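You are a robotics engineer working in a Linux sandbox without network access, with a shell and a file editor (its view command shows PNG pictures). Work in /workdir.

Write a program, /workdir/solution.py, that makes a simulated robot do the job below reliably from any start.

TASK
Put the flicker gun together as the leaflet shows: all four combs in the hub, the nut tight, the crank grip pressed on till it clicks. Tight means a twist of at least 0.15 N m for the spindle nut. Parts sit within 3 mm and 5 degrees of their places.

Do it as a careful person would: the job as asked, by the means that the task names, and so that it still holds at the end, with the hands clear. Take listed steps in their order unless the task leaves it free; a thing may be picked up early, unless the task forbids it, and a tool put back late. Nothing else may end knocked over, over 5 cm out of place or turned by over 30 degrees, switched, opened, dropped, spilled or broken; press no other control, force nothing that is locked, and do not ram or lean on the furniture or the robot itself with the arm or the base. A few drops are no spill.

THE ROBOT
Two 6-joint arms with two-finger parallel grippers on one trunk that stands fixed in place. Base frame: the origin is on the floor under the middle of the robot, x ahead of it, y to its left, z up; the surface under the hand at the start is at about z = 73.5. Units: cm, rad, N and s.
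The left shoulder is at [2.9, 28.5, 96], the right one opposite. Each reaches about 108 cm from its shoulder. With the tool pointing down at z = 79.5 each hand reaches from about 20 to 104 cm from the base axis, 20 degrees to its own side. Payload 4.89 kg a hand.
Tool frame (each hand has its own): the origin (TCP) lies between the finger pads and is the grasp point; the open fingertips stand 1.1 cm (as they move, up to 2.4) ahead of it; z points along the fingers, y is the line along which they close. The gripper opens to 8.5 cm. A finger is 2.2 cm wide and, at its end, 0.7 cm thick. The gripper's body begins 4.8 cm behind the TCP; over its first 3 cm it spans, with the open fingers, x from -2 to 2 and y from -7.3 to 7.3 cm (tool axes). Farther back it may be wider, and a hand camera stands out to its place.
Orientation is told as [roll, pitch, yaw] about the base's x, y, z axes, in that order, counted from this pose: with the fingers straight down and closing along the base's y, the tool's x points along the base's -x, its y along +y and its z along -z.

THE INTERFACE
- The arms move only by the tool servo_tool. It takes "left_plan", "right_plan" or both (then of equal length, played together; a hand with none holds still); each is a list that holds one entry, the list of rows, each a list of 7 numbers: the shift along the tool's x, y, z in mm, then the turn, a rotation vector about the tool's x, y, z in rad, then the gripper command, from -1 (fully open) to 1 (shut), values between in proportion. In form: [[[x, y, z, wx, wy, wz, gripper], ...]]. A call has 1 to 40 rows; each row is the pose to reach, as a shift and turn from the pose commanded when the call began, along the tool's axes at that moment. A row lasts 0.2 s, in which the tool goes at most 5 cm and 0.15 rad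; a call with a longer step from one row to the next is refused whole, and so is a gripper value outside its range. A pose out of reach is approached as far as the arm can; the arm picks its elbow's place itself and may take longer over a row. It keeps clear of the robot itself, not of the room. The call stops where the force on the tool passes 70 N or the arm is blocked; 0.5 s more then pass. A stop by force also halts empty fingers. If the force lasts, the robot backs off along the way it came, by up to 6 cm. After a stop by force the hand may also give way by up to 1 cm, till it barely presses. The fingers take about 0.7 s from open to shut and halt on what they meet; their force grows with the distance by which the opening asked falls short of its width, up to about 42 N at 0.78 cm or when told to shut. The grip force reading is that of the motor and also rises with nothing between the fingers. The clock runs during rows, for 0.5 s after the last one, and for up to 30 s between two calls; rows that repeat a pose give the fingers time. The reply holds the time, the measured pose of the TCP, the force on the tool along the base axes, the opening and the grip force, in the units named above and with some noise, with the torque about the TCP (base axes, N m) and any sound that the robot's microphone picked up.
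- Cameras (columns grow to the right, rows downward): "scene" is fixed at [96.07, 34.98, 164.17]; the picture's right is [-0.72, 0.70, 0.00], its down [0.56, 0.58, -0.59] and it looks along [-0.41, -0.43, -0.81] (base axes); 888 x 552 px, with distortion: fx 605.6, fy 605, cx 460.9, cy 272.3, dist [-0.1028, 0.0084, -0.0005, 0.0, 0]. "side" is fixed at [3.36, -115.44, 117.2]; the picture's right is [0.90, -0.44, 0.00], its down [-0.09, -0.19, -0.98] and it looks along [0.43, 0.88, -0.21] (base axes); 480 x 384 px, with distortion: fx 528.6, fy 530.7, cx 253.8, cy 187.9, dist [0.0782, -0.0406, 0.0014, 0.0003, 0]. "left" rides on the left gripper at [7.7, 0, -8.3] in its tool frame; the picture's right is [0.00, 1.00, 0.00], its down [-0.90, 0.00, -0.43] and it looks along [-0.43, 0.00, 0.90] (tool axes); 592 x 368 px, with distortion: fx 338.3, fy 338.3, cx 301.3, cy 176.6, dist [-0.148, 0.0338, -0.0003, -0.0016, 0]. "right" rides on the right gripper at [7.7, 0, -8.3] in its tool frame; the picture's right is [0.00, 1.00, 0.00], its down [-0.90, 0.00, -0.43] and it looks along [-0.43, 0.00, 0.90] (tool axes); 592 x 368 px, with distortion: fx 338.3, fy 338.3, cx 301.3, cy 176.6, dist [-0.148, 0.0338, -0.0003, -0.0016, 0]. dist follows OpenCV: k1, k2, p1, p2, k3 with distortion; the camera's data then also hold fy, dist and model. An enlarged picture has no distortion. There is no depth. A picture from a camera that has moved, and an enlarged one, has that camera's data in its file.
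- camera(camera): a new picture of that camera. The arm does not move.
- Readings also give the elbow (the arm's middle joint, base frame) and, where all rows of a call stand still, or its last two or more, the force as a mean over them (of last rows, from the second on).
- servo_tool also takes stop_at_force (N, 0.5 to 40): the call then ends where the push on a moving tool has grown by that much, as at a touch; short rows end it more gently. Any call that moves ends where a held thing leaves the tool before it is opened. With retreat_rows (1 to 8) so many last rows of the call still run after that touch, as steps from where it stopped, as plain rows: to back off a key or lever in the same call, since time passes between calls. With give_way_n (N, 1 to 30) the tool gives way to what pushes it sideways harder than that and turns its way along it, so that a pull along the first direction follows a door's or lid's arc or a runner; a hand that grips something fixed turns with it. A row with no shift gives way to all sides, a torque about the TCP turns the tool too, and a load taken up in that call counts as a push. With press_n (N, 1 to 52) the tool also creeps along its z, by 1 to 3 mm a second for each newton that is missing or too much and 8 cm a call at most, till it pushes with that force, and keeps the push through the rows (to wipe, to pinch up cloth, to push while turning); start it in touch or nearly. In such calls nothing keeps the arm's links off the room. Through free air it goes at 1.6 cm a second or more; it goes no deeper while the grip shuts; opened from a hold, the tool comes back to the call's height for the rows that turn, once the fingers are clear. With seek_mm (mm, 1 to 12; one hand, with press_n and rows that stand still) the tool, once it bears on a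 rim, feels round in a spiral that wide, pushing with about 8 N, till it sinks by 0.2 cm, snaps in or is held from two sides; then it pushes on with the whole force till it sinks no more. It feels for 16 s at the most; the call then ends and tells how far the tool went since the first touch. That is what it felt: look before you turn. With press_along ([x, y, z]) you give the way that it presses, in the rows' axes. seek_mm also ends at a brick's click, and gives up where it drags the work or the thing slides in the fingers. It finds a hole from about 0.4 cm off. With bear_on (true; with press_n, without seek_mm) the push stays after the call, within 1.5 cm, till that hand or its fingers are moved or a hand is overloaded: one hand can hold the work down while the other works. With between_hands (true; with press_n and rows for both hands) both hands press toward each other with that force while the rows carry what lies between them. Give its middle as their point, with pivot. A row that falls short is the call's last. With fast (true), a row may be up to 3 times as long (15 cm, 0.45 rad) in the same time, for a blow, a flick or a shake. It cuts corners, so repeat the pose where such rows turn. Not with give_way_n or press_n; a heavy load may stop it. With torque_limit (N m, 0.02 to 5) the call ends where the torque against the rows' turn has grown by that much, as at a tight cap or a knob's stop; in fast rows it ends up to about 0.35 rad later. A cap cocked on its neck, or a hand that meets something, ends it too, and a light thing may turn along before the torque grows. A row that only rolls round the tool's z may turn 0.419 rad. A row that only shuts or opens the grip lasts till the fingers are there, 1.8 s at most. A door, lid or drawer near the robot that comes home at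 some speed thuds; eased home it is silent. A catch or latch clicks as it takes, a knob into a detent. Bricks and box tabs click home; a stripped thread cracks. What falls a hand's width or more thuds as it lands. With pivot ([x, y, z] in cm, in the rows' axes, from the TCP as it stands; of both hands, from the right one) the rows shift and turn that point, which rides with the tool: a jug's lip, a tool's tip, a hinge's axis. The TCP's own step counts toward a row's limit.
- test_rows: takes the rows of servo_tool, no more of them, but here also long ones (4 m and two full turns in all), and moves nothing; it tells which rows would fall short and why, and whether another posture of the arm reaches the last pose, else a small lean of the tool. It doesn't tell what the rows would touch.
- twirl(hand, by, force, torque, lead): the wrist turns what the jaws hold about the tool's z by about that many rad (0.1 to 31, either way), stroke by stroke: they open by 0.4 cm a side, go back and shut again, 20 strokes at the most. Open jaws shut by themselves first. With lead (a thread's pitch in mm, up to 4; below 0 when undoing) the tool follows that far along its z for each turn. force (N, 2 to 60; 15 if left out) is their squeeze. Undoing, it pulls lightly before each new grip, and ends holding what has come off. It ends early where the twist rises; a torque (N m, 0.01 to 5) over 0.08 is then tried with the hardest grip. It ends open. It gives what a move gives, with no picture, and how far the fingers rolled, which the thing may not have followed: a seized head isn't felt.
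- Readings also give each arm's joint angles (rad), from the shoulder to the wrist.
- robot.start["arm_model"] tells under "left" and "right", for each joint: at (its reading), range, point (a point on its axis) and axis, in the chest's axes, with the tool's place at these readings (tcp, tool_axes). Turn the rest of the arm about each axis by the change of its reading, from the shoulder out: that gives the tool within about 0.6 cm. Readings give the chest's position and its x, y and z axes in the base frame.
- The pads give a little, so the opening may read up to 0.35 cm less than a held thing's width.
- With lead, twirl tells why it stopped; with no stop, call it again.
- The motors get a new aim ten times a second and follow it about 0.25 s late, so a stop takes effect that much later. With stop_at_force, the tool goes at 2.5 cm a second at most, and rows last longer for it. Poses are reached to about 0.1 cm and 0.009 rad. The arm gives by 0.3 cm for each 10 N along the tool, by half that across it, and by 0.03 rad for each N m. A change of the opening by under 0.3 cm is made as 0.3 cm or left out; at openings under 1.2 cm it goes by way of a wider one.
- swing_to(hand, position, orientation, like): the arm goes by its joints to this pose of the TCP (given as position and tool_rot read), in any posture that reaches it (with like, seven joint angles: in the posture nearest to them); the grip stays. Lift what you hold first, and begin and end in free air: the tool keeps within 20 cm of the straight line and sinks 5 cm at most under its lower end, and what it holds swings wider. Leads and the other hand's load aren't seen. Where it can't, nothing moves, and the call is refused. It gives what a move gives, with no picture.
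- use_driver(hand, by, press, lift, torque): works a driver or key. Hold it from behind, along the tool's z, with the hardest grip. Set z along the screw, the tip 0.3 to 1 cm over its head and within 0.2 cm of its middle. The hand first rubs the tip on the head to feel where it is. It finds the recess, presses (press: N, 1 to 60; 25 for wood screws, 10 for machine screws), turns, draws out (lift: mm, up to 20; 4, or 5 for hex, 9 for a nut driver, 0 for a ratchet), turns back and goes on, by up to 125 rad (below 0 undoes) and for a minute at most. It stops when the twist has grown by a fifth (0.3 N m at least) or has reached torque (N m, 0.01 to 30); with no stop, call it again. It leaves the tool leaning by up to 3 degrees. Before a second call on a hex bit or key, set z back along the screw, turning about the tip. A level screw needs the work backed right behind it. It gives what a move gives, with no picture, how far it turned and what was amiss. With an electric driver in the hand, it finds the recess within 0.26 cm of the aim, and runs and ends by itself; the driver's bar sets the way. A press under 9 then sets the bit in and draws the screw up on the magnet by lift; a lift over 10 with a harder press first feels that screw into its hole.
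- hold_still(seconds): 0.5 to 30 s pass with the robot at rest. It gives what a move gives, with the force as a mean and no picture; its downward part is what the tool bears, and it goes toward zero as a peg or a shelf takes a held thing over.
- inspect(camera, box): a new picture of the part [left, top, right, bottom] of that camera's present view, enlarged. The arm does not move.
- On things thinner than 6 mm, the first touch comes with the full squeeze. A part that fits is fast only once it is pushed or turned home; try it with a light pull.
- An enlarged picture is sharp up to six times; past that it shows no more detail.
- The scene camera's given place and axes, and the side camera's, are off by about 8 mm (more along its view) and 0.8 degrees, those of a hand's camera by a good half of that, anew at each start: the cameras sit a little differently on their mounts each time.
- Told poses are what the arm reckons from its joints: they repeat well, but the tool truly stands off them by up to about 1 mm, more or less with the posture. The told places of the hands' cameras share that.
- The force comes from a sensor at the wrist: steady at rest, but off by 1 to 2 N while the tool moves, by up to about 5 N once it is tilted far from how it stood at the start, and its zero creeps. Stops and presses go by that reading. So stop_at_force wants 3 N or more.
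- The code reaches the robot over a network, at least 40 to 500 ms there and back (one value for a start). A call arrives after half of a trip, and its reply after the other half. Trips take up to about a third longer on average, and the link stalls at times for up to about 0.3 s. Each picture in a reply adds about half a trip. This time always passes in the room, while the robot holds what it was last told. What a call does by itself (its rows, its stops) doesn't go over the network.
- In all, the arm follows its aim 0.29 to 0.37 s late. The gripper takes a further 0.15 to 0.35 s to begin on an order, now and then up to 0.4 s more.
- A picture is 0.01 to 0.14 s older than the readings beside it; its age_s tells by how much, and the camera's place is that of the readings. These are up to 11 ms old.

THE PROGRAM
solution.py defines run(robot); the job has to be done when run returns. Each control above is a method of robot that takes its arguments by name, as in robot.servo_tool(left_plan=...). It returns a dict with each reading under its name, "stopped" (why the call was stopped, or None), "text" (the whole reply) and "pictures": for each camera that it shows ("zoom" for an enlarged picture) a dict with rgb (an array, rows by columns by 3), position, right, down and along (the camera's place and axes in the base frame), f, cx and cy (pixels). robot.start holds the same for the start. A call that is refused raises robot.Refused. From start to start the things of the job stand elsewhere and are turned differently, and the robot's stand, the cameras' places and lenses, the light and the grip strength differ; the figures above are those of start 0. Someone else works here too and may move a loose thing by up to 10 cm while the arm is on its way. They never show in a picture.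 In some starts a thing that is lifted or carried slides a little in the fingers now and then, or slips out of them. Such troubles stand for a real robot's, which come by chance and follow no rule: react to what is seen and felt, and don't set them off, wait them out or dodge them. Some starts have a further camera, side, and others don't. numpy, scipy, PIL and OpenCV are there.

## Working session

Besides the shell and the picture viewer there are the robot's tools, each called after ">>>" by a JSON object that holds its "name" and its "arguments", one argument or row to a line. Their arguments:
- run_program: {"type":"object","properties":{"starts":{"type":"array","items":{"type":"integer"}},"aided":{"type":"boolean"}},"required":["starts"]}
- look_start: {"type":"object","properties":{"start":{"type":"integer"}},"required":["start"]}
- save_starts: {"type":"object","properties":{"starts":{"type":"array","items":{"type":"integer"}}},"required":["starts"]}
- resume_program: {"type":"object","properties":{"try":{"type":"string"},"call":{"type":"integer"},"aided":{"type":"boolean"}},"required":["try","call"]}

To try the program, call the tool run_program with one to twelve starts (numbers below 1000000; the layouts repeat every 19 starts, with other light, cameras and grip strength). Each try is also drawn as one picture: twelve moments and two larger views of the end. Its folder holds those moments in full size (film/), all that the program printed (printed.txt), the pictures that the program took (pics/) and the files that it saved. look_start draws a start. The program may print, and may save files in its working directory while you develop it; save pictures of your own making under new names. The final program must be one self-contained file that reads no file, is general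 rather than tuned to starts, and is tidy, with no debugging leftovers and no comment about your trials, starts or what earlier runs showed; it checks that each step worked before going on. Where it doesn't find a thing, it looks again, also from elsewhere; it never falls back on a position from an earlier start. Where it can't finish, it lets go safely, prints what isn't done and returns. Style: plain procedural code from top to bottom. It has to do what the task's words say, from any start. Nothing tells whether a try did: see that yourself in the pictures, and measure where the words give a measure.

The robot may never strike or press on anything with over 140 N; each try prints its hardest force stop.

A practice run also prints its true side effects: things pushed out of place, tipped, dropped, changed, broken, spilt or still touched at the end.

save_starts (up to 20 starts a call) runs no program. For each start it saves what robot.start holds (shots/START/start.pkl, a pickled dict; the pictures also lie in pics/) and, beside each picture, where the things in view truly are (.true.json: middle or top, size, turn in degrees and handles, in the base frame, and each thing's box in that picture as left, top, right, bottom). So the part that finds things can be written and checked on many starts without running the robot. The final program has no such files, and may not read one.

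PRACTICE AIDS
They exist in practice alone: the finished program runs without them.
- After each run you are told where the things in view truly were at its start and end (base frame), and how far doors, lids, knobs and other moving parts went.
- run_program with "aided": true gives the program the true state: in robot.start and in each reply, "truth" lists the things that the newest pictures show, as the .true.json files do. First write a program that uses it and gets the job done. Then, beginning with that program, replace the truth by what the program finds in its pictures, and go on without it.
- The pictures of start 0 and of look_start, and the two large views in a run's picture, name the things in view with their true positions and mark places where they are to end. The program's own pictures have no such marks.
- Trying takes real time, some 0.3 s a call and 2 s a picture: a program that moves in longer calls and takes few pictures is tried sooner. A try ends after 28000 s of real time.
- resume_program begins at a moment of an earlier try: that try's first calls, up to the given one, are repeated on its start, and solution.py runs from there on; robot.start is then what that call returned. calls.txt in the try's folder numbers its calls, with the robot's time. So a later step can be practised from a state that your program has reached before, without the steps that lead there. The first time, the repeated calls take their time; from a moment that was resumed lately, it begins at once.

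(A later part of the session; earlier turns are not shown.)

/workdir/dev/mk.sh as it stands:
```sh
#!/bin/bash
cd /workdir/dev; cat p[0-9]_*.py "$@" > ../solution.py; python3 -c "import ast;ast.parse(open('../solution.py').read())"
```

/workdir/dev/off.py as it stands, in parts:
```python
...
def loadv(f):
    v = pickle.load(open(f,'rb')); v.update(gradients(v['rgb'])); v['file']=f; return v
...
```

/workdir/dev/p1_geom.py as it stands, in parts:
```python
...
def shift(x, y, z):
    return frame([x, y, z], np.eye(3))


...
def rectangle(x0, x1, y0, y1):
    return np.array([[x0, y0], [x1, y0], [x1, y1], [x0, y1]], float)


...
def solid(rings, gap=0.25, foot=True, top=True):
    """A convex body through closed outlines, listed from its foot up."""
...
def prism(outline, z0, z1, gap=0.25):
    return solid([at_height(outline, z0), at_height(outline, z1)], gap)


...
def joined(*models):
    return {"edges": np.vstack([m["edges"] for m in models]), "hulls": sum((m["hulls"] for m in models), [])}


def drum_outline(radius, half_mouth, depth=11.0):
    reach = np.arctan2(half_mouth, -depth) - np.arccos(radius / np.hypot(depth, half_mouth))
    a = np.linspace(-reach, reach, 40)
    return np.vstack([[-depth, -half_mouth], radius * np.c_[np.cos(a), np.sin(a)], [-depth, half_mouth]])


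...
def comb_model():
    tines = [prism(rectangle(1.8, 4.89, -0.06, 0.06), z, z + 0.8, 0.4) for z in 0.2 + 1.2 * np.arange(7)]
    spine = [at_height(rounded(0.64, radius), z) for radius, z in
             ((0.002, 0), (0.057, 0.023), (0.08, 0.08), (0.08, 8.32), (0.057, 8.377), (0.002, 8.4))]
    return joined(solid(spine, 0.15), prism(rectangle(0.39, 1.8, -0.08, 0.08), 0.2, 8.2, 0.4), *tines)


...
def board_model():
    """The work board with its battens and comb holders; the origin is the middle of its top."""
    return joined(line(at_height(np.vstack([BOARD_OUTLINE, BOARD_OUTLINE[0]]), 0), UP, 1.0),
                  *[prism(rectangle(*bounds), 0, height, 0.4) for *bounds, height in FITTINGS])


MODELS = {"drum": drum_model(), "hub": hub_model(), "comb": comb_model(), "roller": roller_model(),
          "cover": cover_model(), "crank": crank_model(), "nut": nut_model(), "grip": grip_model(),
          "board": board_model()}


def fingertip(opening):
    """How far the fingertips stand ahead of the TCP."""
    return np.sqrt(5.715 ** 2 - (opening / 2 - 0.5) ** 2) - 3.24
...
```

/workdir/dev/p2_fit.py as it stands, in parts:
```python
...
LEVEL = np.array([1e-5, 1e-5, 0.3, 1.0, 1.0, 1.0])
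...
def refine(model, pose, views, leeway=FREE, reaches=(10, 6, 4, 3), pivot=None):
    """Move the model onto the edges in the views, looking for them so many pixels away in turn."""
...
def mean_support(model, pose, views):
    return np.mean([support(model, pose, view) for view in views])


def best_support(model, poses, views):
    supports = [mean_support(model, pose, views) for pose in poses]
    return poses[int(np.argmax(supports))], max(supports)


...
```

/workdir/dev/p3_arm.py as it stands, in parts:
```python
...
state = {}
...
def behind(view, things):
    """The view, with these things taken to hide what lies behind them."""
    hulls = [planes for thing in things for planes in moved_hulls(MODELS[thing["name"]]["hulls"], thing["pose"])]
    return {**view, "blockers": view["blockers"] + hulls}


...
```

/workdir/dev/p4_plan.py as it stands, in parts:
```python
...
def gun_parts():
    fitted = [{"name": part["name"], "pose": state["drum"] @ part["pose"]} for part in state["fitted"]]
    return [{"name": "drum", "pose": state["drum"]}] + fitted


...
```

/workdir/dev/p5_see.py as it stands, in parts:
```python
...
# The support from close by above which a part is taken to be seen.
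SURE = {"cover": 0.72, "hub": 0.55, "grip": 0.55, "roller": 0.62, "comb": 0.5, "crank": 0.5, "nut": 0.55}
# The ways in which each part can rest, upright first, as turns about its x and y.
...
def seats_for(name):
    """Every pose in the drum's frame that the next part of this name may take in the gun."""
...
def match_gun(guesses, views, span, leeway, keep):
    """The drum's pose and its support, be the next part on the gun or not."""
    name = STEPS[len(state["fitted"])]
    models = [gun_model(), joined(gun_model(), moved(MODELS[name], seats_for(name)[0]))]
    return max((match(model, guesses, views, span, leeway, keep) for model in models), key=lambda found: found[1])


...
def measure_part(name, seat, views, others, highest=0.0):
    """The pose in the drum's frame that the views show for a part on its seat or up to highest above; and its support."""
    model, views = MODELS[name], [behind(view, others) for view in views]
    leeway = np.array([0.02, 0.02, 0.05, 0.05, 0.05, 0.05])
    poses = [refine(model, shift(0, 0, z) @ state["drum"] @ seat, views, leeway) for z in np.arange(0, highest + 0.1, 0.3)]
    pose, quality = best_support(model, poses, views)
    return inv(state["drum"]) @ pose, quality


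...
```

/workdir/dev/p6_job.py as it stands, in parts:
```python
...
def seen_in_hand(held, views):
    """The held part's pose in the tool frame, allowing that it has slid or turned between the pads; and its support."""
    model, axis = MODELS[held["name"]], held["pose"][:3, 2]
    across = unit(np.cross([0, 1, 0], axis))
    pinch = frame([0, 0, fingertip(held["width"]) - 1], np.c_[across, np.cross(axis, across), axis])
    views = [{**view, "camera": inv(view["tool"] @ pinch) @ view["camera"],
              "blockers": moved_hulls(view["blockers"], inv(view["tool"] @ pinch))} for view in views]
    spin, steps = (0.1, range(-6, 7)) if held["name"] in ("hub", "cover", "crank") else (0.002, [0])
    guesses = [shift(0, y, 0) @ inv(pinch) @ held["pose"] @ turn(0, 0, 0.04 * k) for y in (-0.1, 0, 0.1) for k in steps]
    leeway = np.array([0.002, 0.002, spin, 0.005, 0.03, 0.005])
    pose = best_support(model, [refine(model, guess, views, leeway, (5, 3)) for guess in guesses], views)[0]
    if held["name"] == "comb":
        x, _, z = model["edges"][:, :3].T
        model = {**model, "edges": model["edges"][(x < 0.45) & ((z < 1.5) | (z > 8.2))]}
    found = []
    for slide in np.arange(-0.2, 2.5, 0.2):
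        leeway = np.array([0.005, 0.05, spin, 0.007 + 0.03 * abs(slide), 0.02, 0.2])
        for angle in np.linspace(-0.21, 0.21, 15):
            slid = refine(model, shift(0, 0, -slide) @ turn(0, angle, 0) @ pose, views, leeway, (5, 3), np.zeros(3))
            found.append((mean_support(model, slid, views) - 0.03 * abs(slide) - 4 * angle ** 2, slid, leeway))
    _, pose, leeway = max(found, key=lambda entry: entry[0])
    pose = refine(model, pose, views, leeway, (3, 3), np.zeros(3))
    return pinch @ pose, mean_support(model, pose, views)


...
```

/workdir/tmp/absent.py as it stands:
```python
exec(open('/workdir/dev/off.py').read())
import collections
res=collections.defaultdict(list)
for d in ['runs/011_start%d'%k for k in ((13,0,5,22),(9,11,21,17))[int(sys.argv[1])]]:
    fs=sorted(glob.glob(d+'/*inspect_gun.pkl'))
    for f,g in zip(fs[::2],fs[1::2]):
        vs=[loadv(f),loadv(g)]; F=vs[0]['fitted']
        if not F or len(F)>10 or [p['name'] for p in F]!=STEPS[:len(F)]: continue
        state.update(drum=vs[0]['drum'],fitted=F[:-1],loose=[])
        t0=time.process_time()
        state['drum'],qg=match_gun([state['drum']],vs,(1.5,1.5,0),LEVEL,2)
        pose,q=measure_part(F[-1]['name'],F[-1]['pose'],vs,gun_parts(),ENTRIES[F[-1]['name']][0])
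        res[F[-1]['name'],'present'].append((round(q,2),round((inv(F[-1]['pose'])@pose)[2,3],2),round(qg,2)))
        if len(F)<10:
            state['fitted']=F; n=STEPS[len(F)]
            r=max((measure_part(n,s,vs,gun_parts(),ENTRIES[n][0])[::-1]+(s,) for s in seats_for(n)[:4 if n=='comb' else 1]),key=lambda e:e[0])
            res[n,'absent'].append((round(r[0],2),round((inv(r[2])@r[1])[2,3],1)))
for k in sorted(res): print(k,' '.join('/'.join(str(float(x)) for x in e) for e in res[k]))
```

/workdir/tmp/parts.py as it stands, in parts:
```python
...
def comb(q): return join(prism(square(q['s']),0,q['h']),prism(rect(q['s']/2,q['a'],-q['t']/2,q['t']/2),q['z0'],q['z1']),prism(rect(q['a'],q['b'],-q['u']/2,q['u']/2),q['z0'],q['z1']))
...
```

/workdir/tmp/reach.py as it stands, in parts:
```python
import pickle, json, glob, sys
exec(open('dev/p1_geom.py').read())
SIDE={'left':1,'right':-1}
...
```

View /workdir/tmp/m.png

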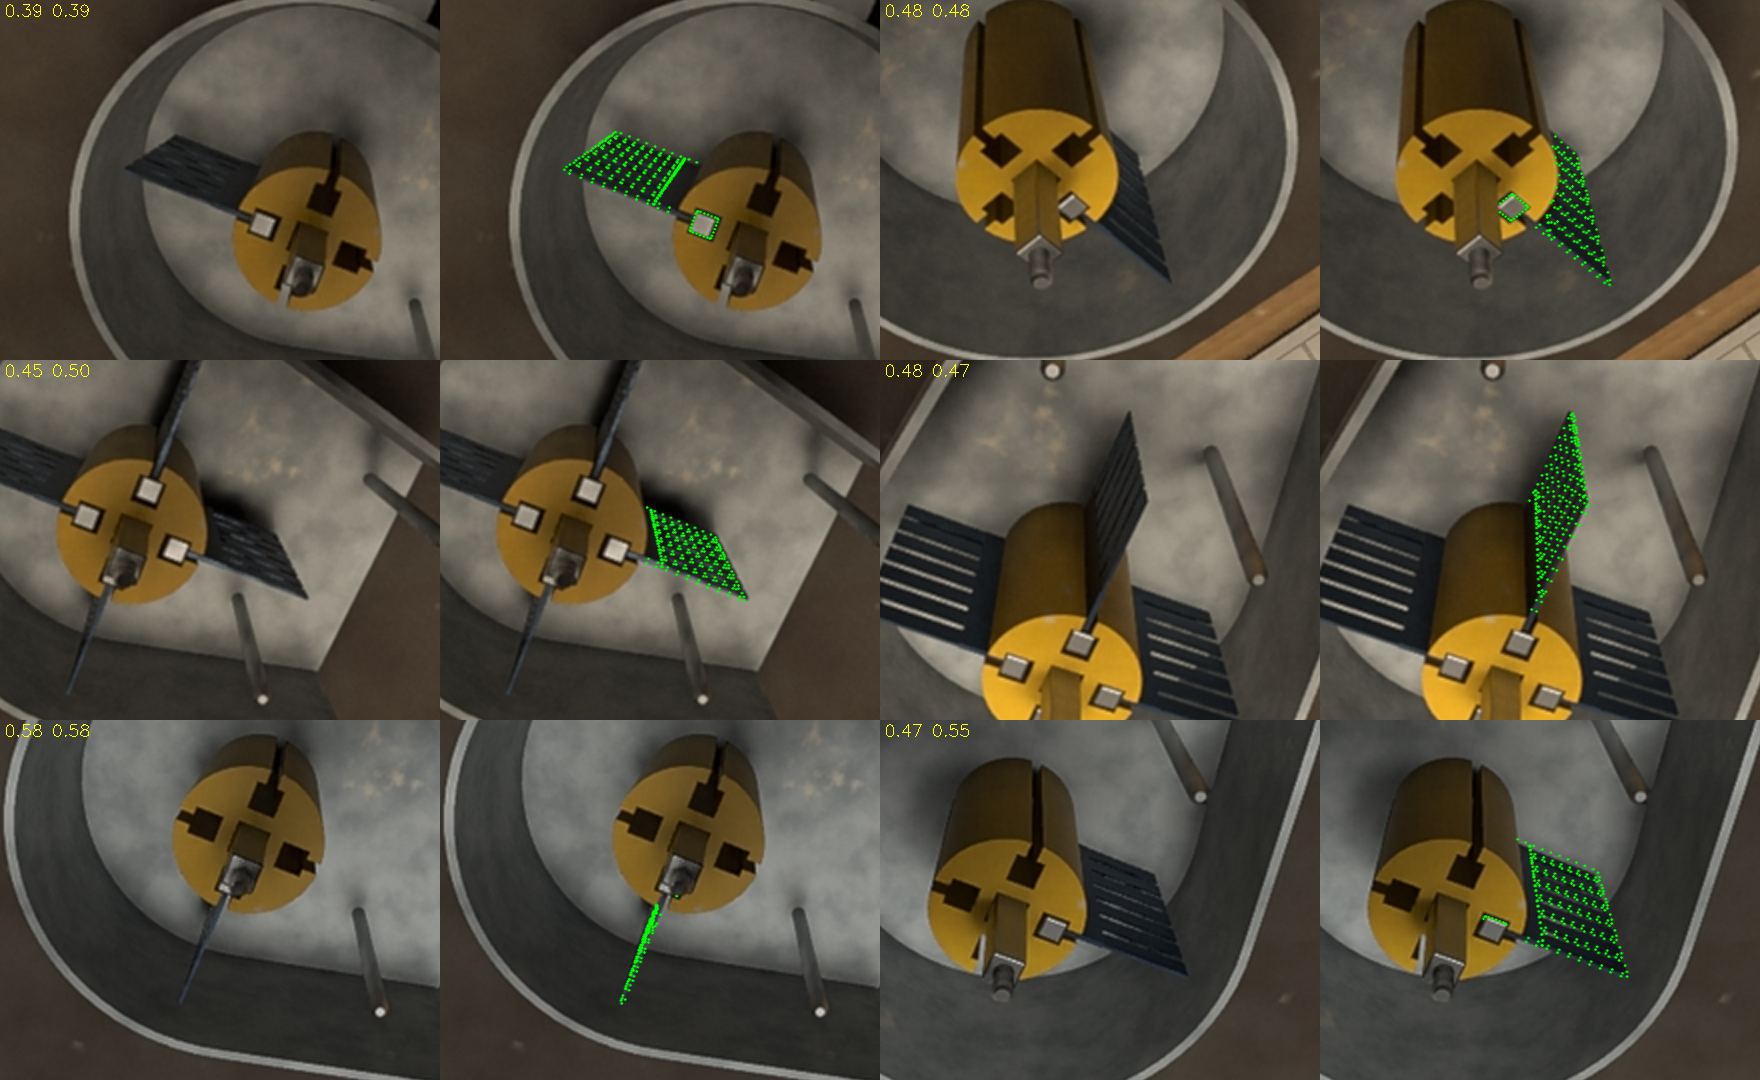

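```bash
cd /workdir; cat > tmp/ed.py <<'E'
def edit(f, pairs):
    f='/workdir/dev/'+f; s=open(f).read()
    for a,b in pairs:
        assert s.count(a)==1,(f,a,s.count(a))
        s=s.replace(a,b)
    open(f,'w').write(s)
E
python3 - <<'E'
exec(open('tmp/ed.py').read())
edit('p1_geom.py',[('''    return joined(solid(spine, 0.15), prism(rectangle(0.39, 1.8, -0.08, 0.08), 0.2, 8.2, 0.4), *tines)
''','''    comb = joined(solid(spine, 0.15), prism(rectangle(0.39, 1.8, -0.08, 0.08), 0.2, 8.2, 0.4), *tines)
    return {**comb, "edges": comb["edges"][np.abs(comb["edges"][:, 0] - 1.8) > 0.01]}
''')])
E
cat > tmp/absent3.py <<'E'
exec(open('/workdir/dev/off.py').read())
M=MODELS['comb']; x,y,z=M['edges'][:,:3].T
models={'all':M,'rim':{**M,'edges':M['edges'][(z>8.15)|(z<0.25)|(x>4.85)]},'top':{**M,'edges':M['edges'][(z>8.15)|((x>4.85)&(z>4))]}}
def meas(model,seat,views,others,zs):
    others=[{**o,'pose':shift(0,0,-0.15)@o['pose']} for o in others]
    views=[behind(v,others) for v in views]; leeway=np.array([0.02,0.02,0.05,0.05,0.05,0.05]); out=[]
    for z in zs:
        p=refine(model,shift(0,0,z)@state['drum']@seat,views,leeway); out.append((mean_support(model,p,views),(inv(state['drum']@seat)@p)[2,3]))
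    return out
for d in ['runs/011_start%d'%k for k in ((13,0,5,22),(9,11,21,17))[int(sys.argv[1])]]:
    fs=sorted(glob.glob(d+'/*comb_inspect_gun.pkl'))
    for f,g in zip(fs[::2],fs[1::2]):
        vs=[loadv(f),loadv(g)]; F=vs[0]['fitted']
        if F[-1]['name']!='comb': continue
        state.update(drum=vs[0]['drum'],fitted=F[:-1],loose=[])
        state['drum'],qg=match_gun([state['drum']],vs,(1.5,1.5,0),LEVEL,2)
        line=f[9:22].ljust(14)
        for k,m in models.items():
            state['fitted']=F[:-1]
            r=meas(m,F[-1]['pose'],vs,gun_parts(),np.arange(0,3.1,0.3))
            state['fitted']=F
            ab=max([max(meas(m,s,vs,gun_parts(),np.arange(0,3.1,0.3))) for s in seats_for('comb')]+[(0,0)])
            line+=' | %s %.2f@%5.2f  off %.2f@%.1f abs %.2f@%.1f'%(k,*r[0],*max(e for e in r if abs(e[1])>0.25),*ab)
        print(line,flush=True)
E
(OMP_NUM_THREADS=1 python3 tmp/absent3.py 0 > tmp/o0 2>&1 &  OMP_NUM_THREADS=1 python3 tmp/absent3.py 1 > tmp/o1 2>&1; wait); cat tmp/o0 tmp/o1
```

```text
start13/v030_  | all 0.56@ 0.02  off 0.54@0.3 abs 0.21@1.8 | rim 0.61@ 0.02  off 0.47@0.3 abs 0.28@-0.0 | top 0.60@ 0.01  off 0.41@0.3 abs 0.34@0.0
start13/v037_  | all 0.67@ 0.03  off 0.57@0.3 abs 0.26@3.0 | rim 0.65@ 0.02  off 0.44@0.3 abs 0.35@0.0 | top 0.60@ 0.01  off 0.44@0.3 abs 0.41@0.0
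start13/v044_  | all 0.48@-0.01  off 0.38@0.9 abs 0.17@-0.0 | rim 0.62@-0.01  off 0.36@0.3 abs 0.23@-0.0 | top 0.56@-0.00  off 0.32@0.3 abs 0.28@0.0
start13/v051_  | all 0.67@ 0.03  off 0.64@0.3 abs 0.00@0.0 | rim 0.69@ 0.02  off 0.61@0.3 abs 0.00@0.0 | top 0.66@ 0.01  off 0.53@0.3 abs 0.00@0.0
start0/v030_c  | all 0.51@-0.01  off 0.47@0.3 abs 0.17@0.3 | rim 0.67@ 0.01  off 0.53@0.3 abs 0.27@-0.0 | top 0.65@-0.00  off 0.47@0.3 abs 0.31@0.0
start0/v037_c  | all 0.56@ 0.00  off 0.50@0.3 abs 0.21@-0.0 | rim 0.58@ 0.00  off 0.44@0.3 abs 0.34@-0.0 | top 0.54@-0.00  off 0.41@0.3 abs 0.39@-0.0
start0/v044_c  | all 0.56@ 0.02  off 0.50@0.3 abs 0.18@-0.0 | rim 0.67@ 0.00  off 0.50@0.3 abs 0.24@-0.0 | top 0.64@-0.00  off 0.49@0.3 abs 0.26@-0.0
start0/v051_c  | all 0.52@-0.01  off 0.50@0.3 abs 0.00@0.0 | rim 0.59@-0.00  off 0.54@0.3 abs 0.00@0.0 | top 0.63@-0.00  off 0.55@0.3 abs 0.00@0.0
start5/v030_c  | all 0.55@ 0.01  off 0.45@1.2 abs 0.19@0.3 | rim 0.63@-0.00  off 0.38@0.3 abs 0.27@-0.0 | top 0.59@-0.01  off 0.36@0.3 abs 0.28@0.0
start5/v037_c  | all 0.56@ 0.02  off 0.52@0.3 abs 0.17@-0.0 | rim 0.68@ 0.01  off 0.56@0.3 abs 0.24@-0.0 | top 0.64@-0.01  off 0.57@0.3 abs 0.28@0.0
start5/v044_c  | all 0.59@ 0.02  off 0.55@0.3 abs 0.15@-0.0 | rim 0.64@ 0.01  off 0.49@0.3 abs 0.22@-0.0 | top 0.62@ 0.00  off 0.49@0.3 abs 0.23@0.0
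start5/v051_c  | all 0.60@ 0.04  off 0.58@0.3 abs 0.00@0.0 | rim 0.69@ 0.00  off 0.53@0.3 abs 0.00@0.0 | top 0.64@ 0.00  off 0.50@0.3 abs 0.00@0.0
start22/v030_  | all 0.55@ 0.00  off 0.56@0.3 abs 0.26@0.3 | rim 0.61@ 0.02  off 0.54@0.3 abs 0.27@-0.0 | top 0.59@ 0.00  off 0.53@0.3 abs 0.29@-0.0
start22/v037_  | all 0.43@ 0.01  off 0.41@0.3 abs 0.16@0.0 | rim 0.60@ 0.01  off 0.51@0.3 abs 0.22@-0.0 | top 0.60@ 0.01  off 0.46@0.3 abs 0.27@0.0
start9/v030_c  | all 0.57@-0.01  off 0.47@0.3 abs 0.17@-0.0 | rim 0.66@-0.01  off 0.53@0.3 abs 0.25@-0.0 | top 0.63@-0.02  off 0.42@0.3 abs 0.29@0.0
start9/v037_c  | all 0.54@ 0.01  off 0.47@0.3 abs 0.16@0.3 | rim 0.64@-0.00  off 0.45@0.3 abs 0.22@-0.0 | top 0.67@-0.00  off 0.42@0.3 abs 0.25@0.0
start9/v044_c  | all 0.62@ 0.01  off 0.57@0.3 abs 0.16@-0.0 | rim 0.56@ 0.01  off 0.49@0.3 abs 0.22@-0.0 | top 0.54@ 0.00  off 0.46@0.3 abs 0.24@-0.0
start9/v051_c  | all 0.64@ 0.01  off 0.62@0.3 abs 0.00@0.0 | rim 0.70@ 0.00  off 0.57@0.3 abs 0.00@0.0 | top 0.72@-0.00  off 0.52@0.3 abs 0.00@0.0
start11/v030_  | all 0.58@-0.02  off 0.62@0.3 abs 0.20@0.3 | rim 0.69@ 0.01  off 0.61@0.3 abs 0.29@-0.0 | top 0.65@ 0.00  off 0.58@0.3 abs 0.34@-0.0
start11/v037_  | all 0.47@-0.01  off 0.46@0.3 abs 0.20@0.3 | rim 0.65@ 0.00  off 0.60@0.3 abs 0.27@-0.0 | top 0.66@ 0.00  off 0.57@0.3 abs 0.30@-0.0
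start11/v044_  | all 0.52@-0.00  off 0.49@2.1 abs 0.16@0.9 | rim 0.67@ 0.00  off 0.50@0.3 abs 0.21@-0.0 | top 0.65@-0.00  off 0.49@0.3 abs 0.23@0.0
start11/v051_  | all 0.49@-0.00  off 0.45@0.3 abs 0.00@0.0 | rim 0.61@-0.01  off 0.54@0.3 abs 0.00@0.0 | top 0.64@-0.00  off 0.55@0.3 abs 0.00@0.0
start21/v030_  | all 0.64@ 0.01  off 0.63@0.3 abs 0.22@0.3 | rim 0.70@-0.00  off 0.56@0.3 abs 0.30@0.3 | top 0.68@-0.01  off 0.50@0.3 abs 0.33@0.0
start21/v037_  | all 0.49@-0.01  off 0.45@0.3 abs 0.22@-0.0 | rim 0.61@-0.00  off 0.52@0.3 abs 0.28@0.3 | top 0.60@-0.00  off 0.50@0.3 abs 0.28@0.3
start21/v044_  | all 0.56@ 0.02  off 0.55@0.3 abs 0.17@1.2 | rim 0.65@ 0.01  off 0.65@0.3 abs 0.23@0.3 | top 0.64@ 0.00  off 0.65@0.3 abs 0.27@0.0
start21/v051_  | all 0.66@ 0.01  off 0.60@0.3 abs 0.00@0.0 | rim 0.71@ 0.00  off 0.59@0.3 abs 0.00@0.0 | top 0.70@-0.00  off 0.53@0.3 abs 0.00@0.0
```

```bash
cd /workdir; python3 - <<'E'
exec(open('tmp/ed.py').read())
edit('p1_geom.py',[('''    return {**comb, "edges": comb["edges"][np.abs(comb["edges"][:, 0] - 1.8) > 0.01]}
''','''    return some_edges(comb, lambda x, z: np.abs(x - 1.8) > 0.01)
'''),
('''def drum_outline(''','''def some_edges(model, wanted):
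    return {**model, "edges": model["edges"][wanted(model["edges"][:, 0], model["edges"][:, 2])]}


def drum_outline('''),
('''          "board": board_model()}
''','''          "board": board_model()}
# A comb's tines look alike at many heights; these edges don't.
COMB_RIM = some_edges(MODELS["comb"], lambda x, z: (z < 0.25) | (z > 8.15) | (x > 4.85))
SPINE_ENDS = some_edges(MODELS["comb"], lambda x, z: (x < 0.45) & ((z < 1.5) | (z > 8.2)))
''')])
edit('p6_job.py',[('''    if held["name"] == "comb":
        x, _, z = model["edges"][:, :3].T
        model = {**model, "edges": model["edges"][(x < 0.45) & ((z < 1.5) | (z > 8.2))]}
    found = []
''','''    model, found = SPINE_ENDS if held["name"] == "comb" else model, []
''')])
edit('p5_see.py',[('''    model, views = MODELS[name], [behind(view, others) for view in views]
    leeway = np.array([0.02, 0.02, 0.05, 0.05, 0.05, 0.05])
    poses = [refine(model, shift(0, 0, z) @ state["drum"] @ seat, views, leeway) for z in np.arange(0, highest + 0.1, 0.3)]
    pose, quality = best_support(model, poses, views)
    return inv(state["drum"]) @ pose, quality
''','''    sunk = [{**other, "pose": shift(0, 0, -0.15) @ other["pose"]} for other in others]
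    model, views = COMB_RIM if name == "comb" else MODELS[name], [behind(view, sunk) for view in views]
    leeway, found = np.array([0.02, 0.02, 0.05, 0.05, 0.05, 0.05]), []
    for height in np.arange(0, highest + 0.1, 0.3):
        pose = refine(model, shift(0, 0, height) @ state["drum"] @ seat, views, leeway)
        found.append((inv(state["drum"]) @ pose, mean_support(model, pose, views) - 0.05 * (height > 0)))
    return max(found, key=lambda entry: entry[1])
'''),
('"comb": 0.5, "crank": 0.5','"comb": 0.47, "crank": 0.5')])
E
(OMP_NUM_THREADS=1 python3 tmp/absent.py 0 > tmp/o0 2>&1 &  OMP_NUM_THREADS=1 python3 tmp/absent.py 1 > tmp/o1 2>&1; wait); cat tmp/o0 tmp/o1 | grep -v comb; dev/mk.sh dbg.py
```

```text
('cover', 'absent') 0.5/-0.1 0.49/-0.1 0.51/-0.2 0.53/-0.2 0.55/-0.2 0.52/-0.1
('cover', 'present') 0.93/-0.0/0.85 0.93/-0.01/0.86 0.88/0.01/0.82
('crank', 'absent') 0.14/0.0 0.15/-0.0 0.14/-0.0
('crank', 'present') 0.67/0.05/0.75 0.67/0.06/0.79 0.63/0.01/0.77
('grip', 'absent') 0.1/0.0 0.11/0.0 0.18/0.0 0.15/0.0 0.08/0.0 0.11/0.0
('hub', 'present') 0.77/-0.01/0.84 0.83/-0.01/0.86 0.8/-0.01/0.86 0.78/-0.01/0.82
('nut', 'absent') 0.14/-0.0 0.11/0.0 0.15/0.3
('nut', 'present') 0.85/-0.01/0.79 0.82/-0.01/0.78 0.88/-0.01/0.8 0.85/-0.01/0.79 0.84/-0.01/0.81 0.83/0.0/0.79
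('roller', 'absent') 0.1/-0.0 0.1/0.0 0.12/0.0
('roller', 'present') 0.88/-0.0/0.68 0.87/-0.0/0.68 0.85/-0.01/0.7 0.83/-0.01/0.74 0.86/-0.01/0.73 0.73/0.01/0.65
('cover', 'absent') 0.47/-0.1 0.56/-0.1 0.5/-0.1 0.6/-0.1 0.6/-0.1 0.51/-0.1
('cover', 'present') 0.85/0.01/0.75 0.87/0.0/0.73
('crank', 'absent') 0.14/-0.0 0.14/0.0
('crank', 'present') 0.58/0.02/0.72 0.63/0.01/0.67
('grip', 'absent') 0.09/-0.0 0.14/0.0 0.12/0.0 0.12/0.0
('hub', 'present') 0.82/-0.01/0.86 0.85/-0.01/0.87 0.87/-0.02/0.88 0.77/0.0/0.84
('nut', 'absent') 0.14/-0.0 0.17/0.0
('nut', 'present') 0.81/-0.03/0.77 0.85/0.0/0.8 0.83/-0.03/0.74 0.86/-0.02/0.71
('roller', 'absent') 0.11/0.0 0.14/0.0 0.16/0.0
('roller', 'present') 0.94/0.0/0.71 0.89/0.01/0.62 0.9/0.0/0.69 0.87/0.0/0.63 0.9/-0.01/0.74 0.89/0.01/0.71
```

>>> {"name": "run_program", "arguments": {
  "starts": [15,14,2],
  "aided": true
}}

```text
start 15: the program ran to its end; ended at 1209 s after 471 calls; force stops 0; side effects: none; picture: runs/012_start15/film.png
truly, at the start (base frame, cm): slotted hub middle [71.1, -29.1, 78.6], turned 99.0 degrees; spring comb middle [82.0, -31.8, 78.5], turned -90.0 degrees; spring comb middle [82.0, -43.8, 78.5], turned -90.0 degrees; spring comb middle [89.5, -31.8, 78.5], turned -90.0 degrees; spring comb middle [89.5, -43.8, 78.5], turned -90.0 degrees; flick roller middle [71.0, -41.0, 78.6], turned -90.0 degrees; side cover middle [86.9, 17.9, 76.0], turned 24.0 degrees; crank middle [66.8, 20.2, 75.5], turned -179.0 degrees; spindle nut middle [66.5, 28.7, 75.2], turned 164.0 degrees; crank grip middle [63.2, -50.1, 75.8], turned 167.0 degrees; gun drum middle [78.9, -11.6, 81.1], turned -90.0 degrees; flicker gun work board middle [80.0, -9.0, 74.9], turned -90.0 degrees
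truly, at the end (base frame, cm): slotted hub middle [80.5, -9.0, 78.9], turned 91.0 degrees; spring comb middle [76.7, -9.0, 78.9], turned -179.0 degrees; spring comb middle [80.5, -12.7, 78.9], turned -89.0 degrees; spring comb middle [80.4, -5.2, 78.9], turned 91.0 degrees; spring comb middle [84.3, -8.9, 78.9], turned 1.0 degrees; flick roller middle [74.4, -5.5, 78.9], turned 9.0 degrees; side cover middle [78.9, -8.9, 84.1], turned -90.0 degrees; crank middle [83.5, -8.9, 86.1], turned 0.0 degrees; spindle nut middle [80.5, -9.0, 87.6], turned -15.0 degrees; crank grip middle [86.7, -9.0, 88.5], turned 82.0 degrees
The flicker gun is put together.

start 14: the program ran to its end; ended at 1368 s after 529 calls; force stops 0; side effects: none; picture: runs/012_start14/film.png
truly, at the start (base frame, cm): slotted hub middle [50.1, -19.0, 76.0], turned -118.0 degrees; spring comb middle [77.0, -31.8, 78.5], turned -90.0 degrees; spring comb middle [77.0, -43.8, 78.5], turned -90.0 degrees; spring comb middle [84.5, -31.9, 78.5], turned -90.0 degrees; spring comb middle [84.5, -43.9, 78.5], turned -90.0 degrees; flick roller middle [66.0, -41.0, 78.6], turned -90.0 degrees; side cover middle [70.5, 24.6, 76.0], turned 91.0 degrees; crank middle [54.9, 22.5, 75.2], turned 26.0 degrees; spindle nut middle [62.4, 12.7, 75.2], turned -80.0 degrees; crank grip middle [57.9, -50.5, 75.8], turned -118.0 degrees; gun drum middle [73.9, -11.6, 81.1], turned -90.0 degrees; flicker gun work board middle [75.0, -9.0, 74.9], turned -90.0 degrees
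truly, at the end (base frame, cm): slotted hub middle [75.6, -9.0, 78.9], turned -179.0 degrees; spring comb middle [75.7, -12.7, 78.9], turned -89.0 degrees; spring comb middle [71.9, -9.0, 78.9], turned -179.0 degrees; spring comb middle [75.5, -5.2, 78.9], turned 91.0 degrees; spring comb middle [79.4, -8.9, 78.9], turned 1.0 degrees; flick roller middle [69.5, -5.6, 78.9], turned 2.0 degrees; side cover middle [74.1, -8.9, 84.1], turned -90.0 degrees; crank middle [78.6, -9.0, 86.1], turned 0.0 degrees; spindle nut middle [75.6, -9.0, 87.6], turned 167.0 degrees; crank grip middle [81.8, -9.0, 88.5], turned -143.0 degrees
While fitting the crank: the crank is no longer where it was seen.
The flicker gun is put together.

start 2: the program ran to its end; ended at 1139 s after 425 calls; force stops 0; side effects: none; picture: runs/012_start2/film.png
truly, at the start (base frame, cm): slotted hub middle [58.7, -11.5, 78.6], turned -48.0 degrees; spring comb middle [67.0, -11.8, 78.5], turned -90.0 degrees; spring comb middle [67.0, -23.8, 78.5], turned -90.0 degrees; spring comb middle [74.5, -11.8, 78.5], turned -90.0 degrees; spring comb middle [74.5, -23.8, 78.5], turned -90.0 degrees; flick roller middle [56.0, -21.0, 78.6], turned -90.0 degrees; side cover middle [70.8, 45.0, 76.0], turned 15.0 degrees; crank middle [49.3, 49.1, 75.5], turned -139.0 degrees; spindle nut middle [54.5, 24.7, 75.2], turned -144.0 degrees; crank grip middle [45.4, -27.9, 75.2], turned -124.0 degrees; gun drum middle [63.9, 8.4, 81.1], turned -90.0 degrees; flicker gun work board middle [65.0, 11.0, 74.9], turned -90.0 degrees
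truly, at the end (base frame, cm): slotted hub middle [65.5, 10.9, 78.9], turned 0.0 degrees; spring comb middle [65.5, 7.1, 78.9], turned -90.0 degrees; spring comb middle [61.7, 10.9, 78.9], turned 180.0 degrees; spring comb middle [65.5, 14.7, 78.9], turned 90.0 degrees; spring comb middle [69.3, 10.9, 78.9], turned 0.0 degrees; flick roller middle [59.3, 14.4, 78.9], turned -33.0 degrees; side cover middle [63.8, 10.8, 84.1], turned -90.0 degrees; crank middle [68.4, 10.9, 86.1], turned 0.0 degrees; spindle nut middle [65.4, 10.9, 87.6], turned 41.0 degrees; crank grip middle [71.6, 10.9, 88.5], turned 152.0 degrees
The flicker gun is put together.
```

```bash
cd /workdir/runs; grep -v "again\|inspect_gun\|lower" 012_start14/log.txt | cut -c1-200
```

```text
[0|1|c2] == hub
[35|31|c22]    find_gun gun q 0.84 change [0.25 -0.35 0.04] lean -0.0 -0.0 head -0.1 v005
[35|31|c22]    find_gun gun q 0.65 change [0.24 -0.35 0.04] lean -0.0 -0.0 head -0.1 v005
[60|49|c31] calibrated left [ 0.08 -0.22  0.54] [ 0.26 -0.16  0.44] drum [75.49 -8.94 74.42] lean -0.0 -0.0 head 0.0 [([73.9, -11.6, 81.1], -90.0, 0)]
[92|72|c42] calibrated right [ 0.25 -0.19 -0.1 ] [ 0.03  0.18 -0.69] drum [75.51 -9.01 74.53] lean -0.0 -0.0 head 0.8 [([73.9, -11.6, 81.1], -90.0, 0)]
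[102|81|c46]    measured hub q 0.14 [-0.04 -0.04 5.39] lean -0.0 -0.0 head 10.0 [([50.1, -19.0, 76.0], -118.0, 90)]
[102|81|c46]    survey board q 0.31 change [-0.57 0.14 0.00] lean 0.0 -0.0 head 0.1 v009
[120|94|c53]    search cover q 0.95 at [73.1 23.6 75.3] centre [70.42 24.68 76.02] tilt 6 true [([70.5, 24.6, 76.0], 91.0, 5)] v021
[135|104|c58]    search hub q 0.77 at [ 49.9 -17.9  77.8] centre [ 50.19 -19.05  75.98] tilt 90 true [([50.1, -19.0, 76.0], -118.0, 90)] v023
[144|111|c62]    search grip q 0.88 at [ 58.  -50.7  76.9] centre [ 57.9  -50.5   75.94] tilt 82 true [([57.9, -50.5, 75.8], -118.0, 82)] v025
[152|117|c66]    search roller q 0.91 at [ 67.  -41.   78.7] centre [ 66.   -41.06  78.75] tilt 0 true [([66.0, -41.0, 78.6], -90.0, 0)] v027
[159|122|c70]    search comb q 0.71 at [ 77.  -31.8  78.6] centre [ 77.03 -31.87  78.67] tilt 2 true [([77.0, -31.8, 78.5], -90.0, 2)] v029
[166|128|c74]    search comb q 0.76 at [ 77.  -43.8  78.6] centre [ 77.01 -43.85  78.62] tilt 2 true [([77.0, -43.8, 78.5], -90.0, 2)] v031
[174|134|c78]    search comb q 0.72 at [ 84.5 -31.8  78.6] centre [ 84.53 -31.88  78.62] tilt 2 true [([84.5, -31.9, 78.5], -90.0, 2)] v033
[182|140|c82]    search comb q 0.71 at [ 84.5 -43.8  78.6] centre [ 84.48 -43.9   78.73] tilt 2 true [([84.5, -43.9, 78.5], -90.0, 2)] v035
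[199|152|c89]    search crank q 0.82 at [54.  22.1 75.6] centre [54.85 22.53 75.23] tilt 9 true [([54.9, 22.5, 75.2], 26.0, 9)] v037
[209|160|c95]    search nut q 0.88 at [62.3 13.  75.3] centre [62.4  12.78 75.25] tilt 1 true [([62.4, 12.7, 75.2], -80.0, 0)] v039
[209|160|c95] surveyed board [74.93 -8.86 74.50] lean 0.0 -0.0 head 0.1 missing []
[209|160|c95]    plan direct right hub cost 3.7 grasp [-0.67 0.00 7.76] lean -0.2 -41.3 head -0.3 | pick tilt 48 str 59.9 roll 0.19 | put tilt 41 str 53.1 roll 0.25 cpu 0.2
[224|168|c101]    take hub q 0.80 change [-0.11 -0.02 -0.08] lean 0.0 0.1 head -0.3 v041
[235|174|c105]    take hub q 0.93 change [0.03 -0.02 0.06] lean 0.2 0.8 head 0.4 v042
[257|200|c117]    hold q 0.78 [0.03 -0.05 0.02] lean 0.0 -0.2 head -0.1 w 4.96 believed [75.53 -9.1  93.74] [([75.6, -9.0, 93.7], -179.0, 179)] v044 cpu 2
[257|204|c118]    check_seat gun q 0.58 change [-0.00 -0.20 0.00] lean -0.0 -0.0 head -0.0 v045
[291|251|c128]    measured hub q 0.83 [0.02 -0.02 -0.02] lean -0.2 -0.1 head 0.6 [([75.5, -9.0, 78.9], -180.0, 180)]
[291|251|c128] == comb
[291|252|c128]    plan direct right comb cost 0.9 grasp [2.40 0.00 8.46] lean 0.0 -0.0 head 0.0 | pick tilt 2 str 68.1 roll 1.36 | put tilt 0 str 70.4 roll 0.23 cpu 0.3
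[301|258|c132]    take comb q 0.72 change [-0.02 -0.02 -0.07] lean -0.5 0.2 head 0.7 v049
[310|263|c136]    take comb q 0.72 change [0.00 -0.13 -0.02] lean -0.5 -0.3 head -0.6 v050
[329|285|c146]    hold q 0.74 [0.51 -0.07 -0.95] lean 0.1 -4.2 head -0.0 w 0.2 believed [79.51 -9.09 92.89] [([79.5, -9.0, 92.9], 1.0, 4)] v052 cpu 1
[329|287|c147]    check_seat gun q 0.80 change [-0.01 -0.08 -0.00] lean -0.0 0.0 head -0.0 v053
[365|325|c162]    measured comb q 0.59 [-0.03 0.01 0.02] lean 0.2 0.4 head 0.5 [([79.3, -9.0, 78.9], 1.0, 1)]
[365|325|c162] == comb
[365|326|c162]    plan direct right comb cost 0.9 grasp [2.40 0.00 8.46] lean 0.0 -0.0 head 0.0 | pick tilt 2 str 68.8 roll 1.50 | put tilt 0 str 68.4 roll -1.28 cpu 0.2
[374|332|c166]    take comb q 0.78 change [0.00 0.01 -0.00] lean 0.1 0.1 head 0.1 v057
[383|337|c170]    take comb q 0.74 change [0.01 -0.11 -0.02] lean -0.3 -0.3 head -0.5 v058
[404|360|c179]    hold q 0.74 [0.03 -0.10 -0.12] lean -0.1 -0.2 head -0.0 w 0.2 believed [75.45 -5.29 93.54] [([75.4, -5.3, 93.6], 92.0, 0)] v060 cpu 1
[404|362|c180]    check_seat gun q 0.77 change [0.07 0.01 -0.00] lean 0.0 -0.0 head 0.1 v061
[438|406|c195]    measured comb q 0.54 [-0.01 -0.11 0.00] lean -0.5 0.3 head 2.7 [([75.4, -5.2, 78.9], 92.0, 0)]
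[438|406|c195] == comb
[438|406|c195]    plan direct right comb cost 1.0 grasp [2.40 0.00 8.46] lean 0.0 -0.0 head 0.0 | pick tilt 2 str 61.2 roll 1.50 | put tilt 0 str 65.4 roll 1.75 cpu 0.1
[447|411|c199]    take comb q 0.68 change [0.02 -0.06 -0.01] lean -0.1 -0.1 head 0.4 v065
[454|415|c203]    take comb q 0.75 change [0.00 -0.04 -0.02] lean -0.2 -0.2 head -0.3 v066
[469|434|c211]    hold q 0.71 [-0.00 -0.12 -0.21] lean -0.2 0.0 head 0.0 w 0.2 believed [ 75.62 -12.9   93.48] [([75.7, -12.9, 93.5], -87.0, 1)] v068 cpu 1
[469|436|c212]    check_seat gun q 0.72 change [-0.16 -0.01 -0.00] lean -0.0 -0.0 head -0.1 v069
[505|468|c227]    measured comb q 0.60 [-0.01 0.00 0.00] lean -0.1 0.1 head -0.2 [([75.6, -12.8, 78.9], -87.0, 1)]
[505|468|c227] == comb
[505|468|c227]    plan direct right comb cost 1.4 grasp [2.96 0.00 9.05] lean 0.0 -5.2 head 0.0 | pick tilt 3 str 60.8 roll 1.35 | put tilt 5 str 65.0 roll -2.91 cpu 0.1
[516|474|c231]    take comb q 0.69 change [0.02 0.00 0.02] lean -0.2 0.4 head 0.0 v073
[523|478|c235]    take comb q 0.74 change [-0.01 -0.14 -0.01] lean -0.3 -0.1 head -0.6 v074
[546|503|c244]    hold q 0.70 [0.39 -0.08 -0.40] lean 0.1 -2.9 head -0.0 w 0.2 believed [71.57 -9.1  93.41] [([71.6, -9.2, 93.4], -178.0, 3)] v076 cpu 1
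[546|505|c245]    check_seat gun q 0.72 change [-0.03 0.13 -0.00] lean 0.0 -0.0 head -0.0 v077
[587|548|c261]    measured comb q 0.70 [0.00 -0.01 0.01] lean 0.2 0.2 head 0.5 [([71.7, -9.2, 78.9], -177.0, 0)]
[587|548|c261] == roller
[587|550|c261]    plan direct right roller cost 0.2 grasp [-0.00 0.00 8.46] lean -0.0 -0.0 head -13.4 | pick tilt 0 str 49.7 roll -0.13 | put tilt 0 str 62.9 roll -1.28 cpu 1.9
[600|558|c265]    take roller q 0.94 change [-0.00 0.02 -0.03] lean 0.0 0.2 head 2.9 v081
[607|562|c269]    take roller q 0.93 change [-0.01 -0.05 -0.00] lean -0.1 -0.2 head -0.0 v082
[624|580|c277]    hold q 0.59 [0.00 -0.05 0.03] lean -0.0 -0.0 head 0.0 w 1.8 believed [69.4  -5.74 93.72] [([69.3, -5.7, 93.6], 3.0, 0)] v084 cpu 1
[624|582|c278]    check_seat gun q 0.72 change [0.10 0.10 -0.00] lean -0.0 0.0 head 0.0 v085
[661|619|c293]    measured roller q 0.83 [-0.00 -0.01 -0.01] lean -0.2 -0.0 head -0.2 [([69.4, -5.7, 78.9], 2.0, 0)]
[661|619|c293] == cover
[661|619|c293]    plan direct left cover cost 0.2 grasp [0.00 0.00 2.92] lean -0.0 0.0 head -157.5 | pick tilt 6 str 53.1 roll -0.44 | put tilt 0 str 76.6 roll 2.26 cpu 0.1
[691|639|c303]    take cover q 0.91 change [0.01 -0.03 0.03] lean -0.0 -0.1 head 0.1 v091
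[701|644|c307]    take cover q 0.94 change [-0.03 -0.02 -0.02] lean -0.1 0.1 head -0.0 v092
[723|670|c317]    hold q 0.88 [-0.04 -0.00 -0.04] lean -0.2 0.1 head 0.1 w 3.16 believed [73.97 -8.91 90.36] [([73.9, -9.0, 90.4], -90.0, 0)] v094 cpu 2
[759|712|c333]    measured cover q 0.90 [0.00 0.01 0.00] lean 0.1 -0.0 head 0.1 [([74.0, -9.0, 84.1], -90.0, 0)]
[759|712|c333] == crank
[759|712|c333]    plan direct left crank cost 0.4 grasp [-0.00 0.00 2.71] lean 0.0 -0.0 head 0.0 | pick tilt 9 str 35.4 roll -0.61 | put tilt 0 str 76.8 roll -0.48 cpu 0.0
[773|721|c339]    take crank q 0.82 change [-0.00 0.02 -0.03] lean 0.2 0.1 head -0.1 v099
[784|728|c343]    take crank q 0.11 change [0.01 -0.02 0.01] lean 0.0 0.0 head 0.1 v100
[784|728|c343] TROUBLE the crank is no longer where it was seen < take<place_part<install<assemble<run
[822|757|c364]    find_gun gun q 0.49 change [0.19 -0.16 0.06] lean 0.0 -0.0 head -1.1 v105
[822|761|c364]    find_gun gun q 0.50 change [-0.31 0.06 -0.03] lean 0.0 -0.0 head 0.0 v105
[840|775|c368]    measured crank q 0.16 [-0.00 -0.10 -0.06] lean 0.0 -0.7 head 1.8 [([45.7, 20.3, 74.6], 33.0, 0)]
[840|775|c368]    survey board q 0.56 change [-0.03 -0.24 -0.00] lean -0.0 -0.0 head 0.2 v109
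[856|786|c373]    search grip q 0.85 at [ 58.2 -50.7  76.9] centre [ 57.92 -50.53  75.92] tilt 81 true [([57.9, -50.5, 75.9], -118.0, 81)] v113
[874|799|c380]    search crank q 0.86 at [45.3 19.7 74.6] centre [45.65 20.35 74.62] tilt 0 true [([45.7, 20.3, 74.6], 33.0, 0)] v115
[886|807|c386]    search nut q 0.90 at [62.5 13.  75.2] centre [62.38 12.76 75.27] tilt 1 true [([62.4, 12.7, 75.2], -80.0, 0)] v117
[886|807|c386] surveyed board [74.90 -9.11 74.42] lean -0.0 -0.0 head 0.3 missing []
[886|807|c386]    plan direct left crank cost 0.4 grasp [-0.00 0.00 2.71] lean 0.0 -0.0 head 0.0 | pick tilt 0 str 31.8 roll -0.83 | put tilt 0 str 76.9 roll -0.48 cpu 0.0
[898|816|c392]    take crank q 0.89 change [-0.01 0.02 0.02] lean 0.2 0.1 head -0.1 v119
[914|826|c397]    take crank q 0.79 change [-0.00 0.04 0.00] lean 0.1 0.0 head -0.0 v120
[932|845|c405]    hold q 0.59 [-0.00 -0.00 -0.07] lean 0.0 -0.2 head -0.5 w 2.58 believed [78.49 -8.91 90.55] [([78.5, -9.0, 90.5], -1.0, 0)] v122 cpu 2
[932|848|c406]    check_seat gun q 0.77 change [-0.03 0.03 -0.00] lean -0.0 0.0 head 0.0 v123
[965|889|c421]    measured crank q 0.65 [-0.05 -0.02 0.08] lean 0.5 2.1 head 0.2 [([78.5, -9.0, 86.0], 0.0, 3)]
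[965|890|c421] == nut
[965|890|c421]    plan direct left nut cost 0.3 grasp [-0.00 0.00 2.87] lean -0.0 -0.0 head -60.1 | pick tilt 1 str 52.5 roll 0.81 | put tilt 0 str 77.3 roll 0.05 cpu 0.4
[980|898|c427]    take nut q 0.84 change [0.05 0.03 0.01] lean 0.3 -1.0 head 0.0 v127
[991|904|c431]    take nut q 0.85 change [-0.03 -0.01 -0.00] lean -0.0 0.1 head -0.0 v128
[1007|924|c439]    hold q 0.32 [0.05 0.01 -0.18] lean -0.7 -0.3 head 0.0 w 2.48 believed [75.66 -8.83 90.14] [([75.8, -9.0, 90.0], -53.0, 0)] v130 cpu 1
[1007|927|c440]    check_seat gun q 0.64 change [-0.01 0.01 0.00] lean 0.0 -0.0 head -0.1 v131
[1020|1025|c448]    > twirl ['fingers rolled: 12.008', 'strokes: 5'] 
[1063|1122|c449]    > twirl ['fingers rolled: 12.008', 'strokes: 5'] 
[1117|1211|c450]    > twirl ['fingers rolled: 12.008', 'strokes: 5'] 
[1171|1267|c451]    > twirl ['fingers rolled: 3.683', 'strokes: 3', 'stopped: the twist at the wrist rose to the torque asked for'] 
[1212|1279|c458]    measured nut q 0.87 [-0.03 -0.01 -0.01] lean 0.0 -0.2 head -0.0 [([75.6, -9.0, 87.6], 167.0, 0)]
[1212|1279|c458] == grip
[1212|1279|c458]    plan direct right grip cost 3.0 grasp [-1.00 0.04 4.49] lean -1.9 -51.5 head 177.9 | pick tilt 30 str 28.8 roll 0.08 | put tilt 52 str 71.6 roll 1.23 cpu 0.1
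[1248|1302|c469]    take grip q 0.88 change [-0.01 -0.45 -0.04] lean 3.2 -1.5 head -0.8 v137
[1258|1307|c473]    take grip q 0.77 change [0.04 0.06 0.03] lean 0.2 0.1 head 0.0 v138
[1277|1325|c482]    hold q 0.66 [-0.17 0.06 0.14] lean 0.3 2.9 head 0.0 w 3.09 believed [81.75 -9.   92.59] [([81.7, -8.8, 92.4], -141.0, 1)] v140 cpu 1
[1277|1327|c483]    check_seat gun q 0.77 change [0.09 -0.14 0.00] lean -0.0 -0.0 head -0.0 v141
[1340|1431|c521]    > servo_tool ['heard: snap'] 30
[1358|1448|c528]    measured grip q 0.83 [0.00 -0.02 0.01] lean -0.3 0.1 head -0.1 [([81.8, -9.0, 88.5], -143.0, 0)]
[1368|1454|c529] end 10
```

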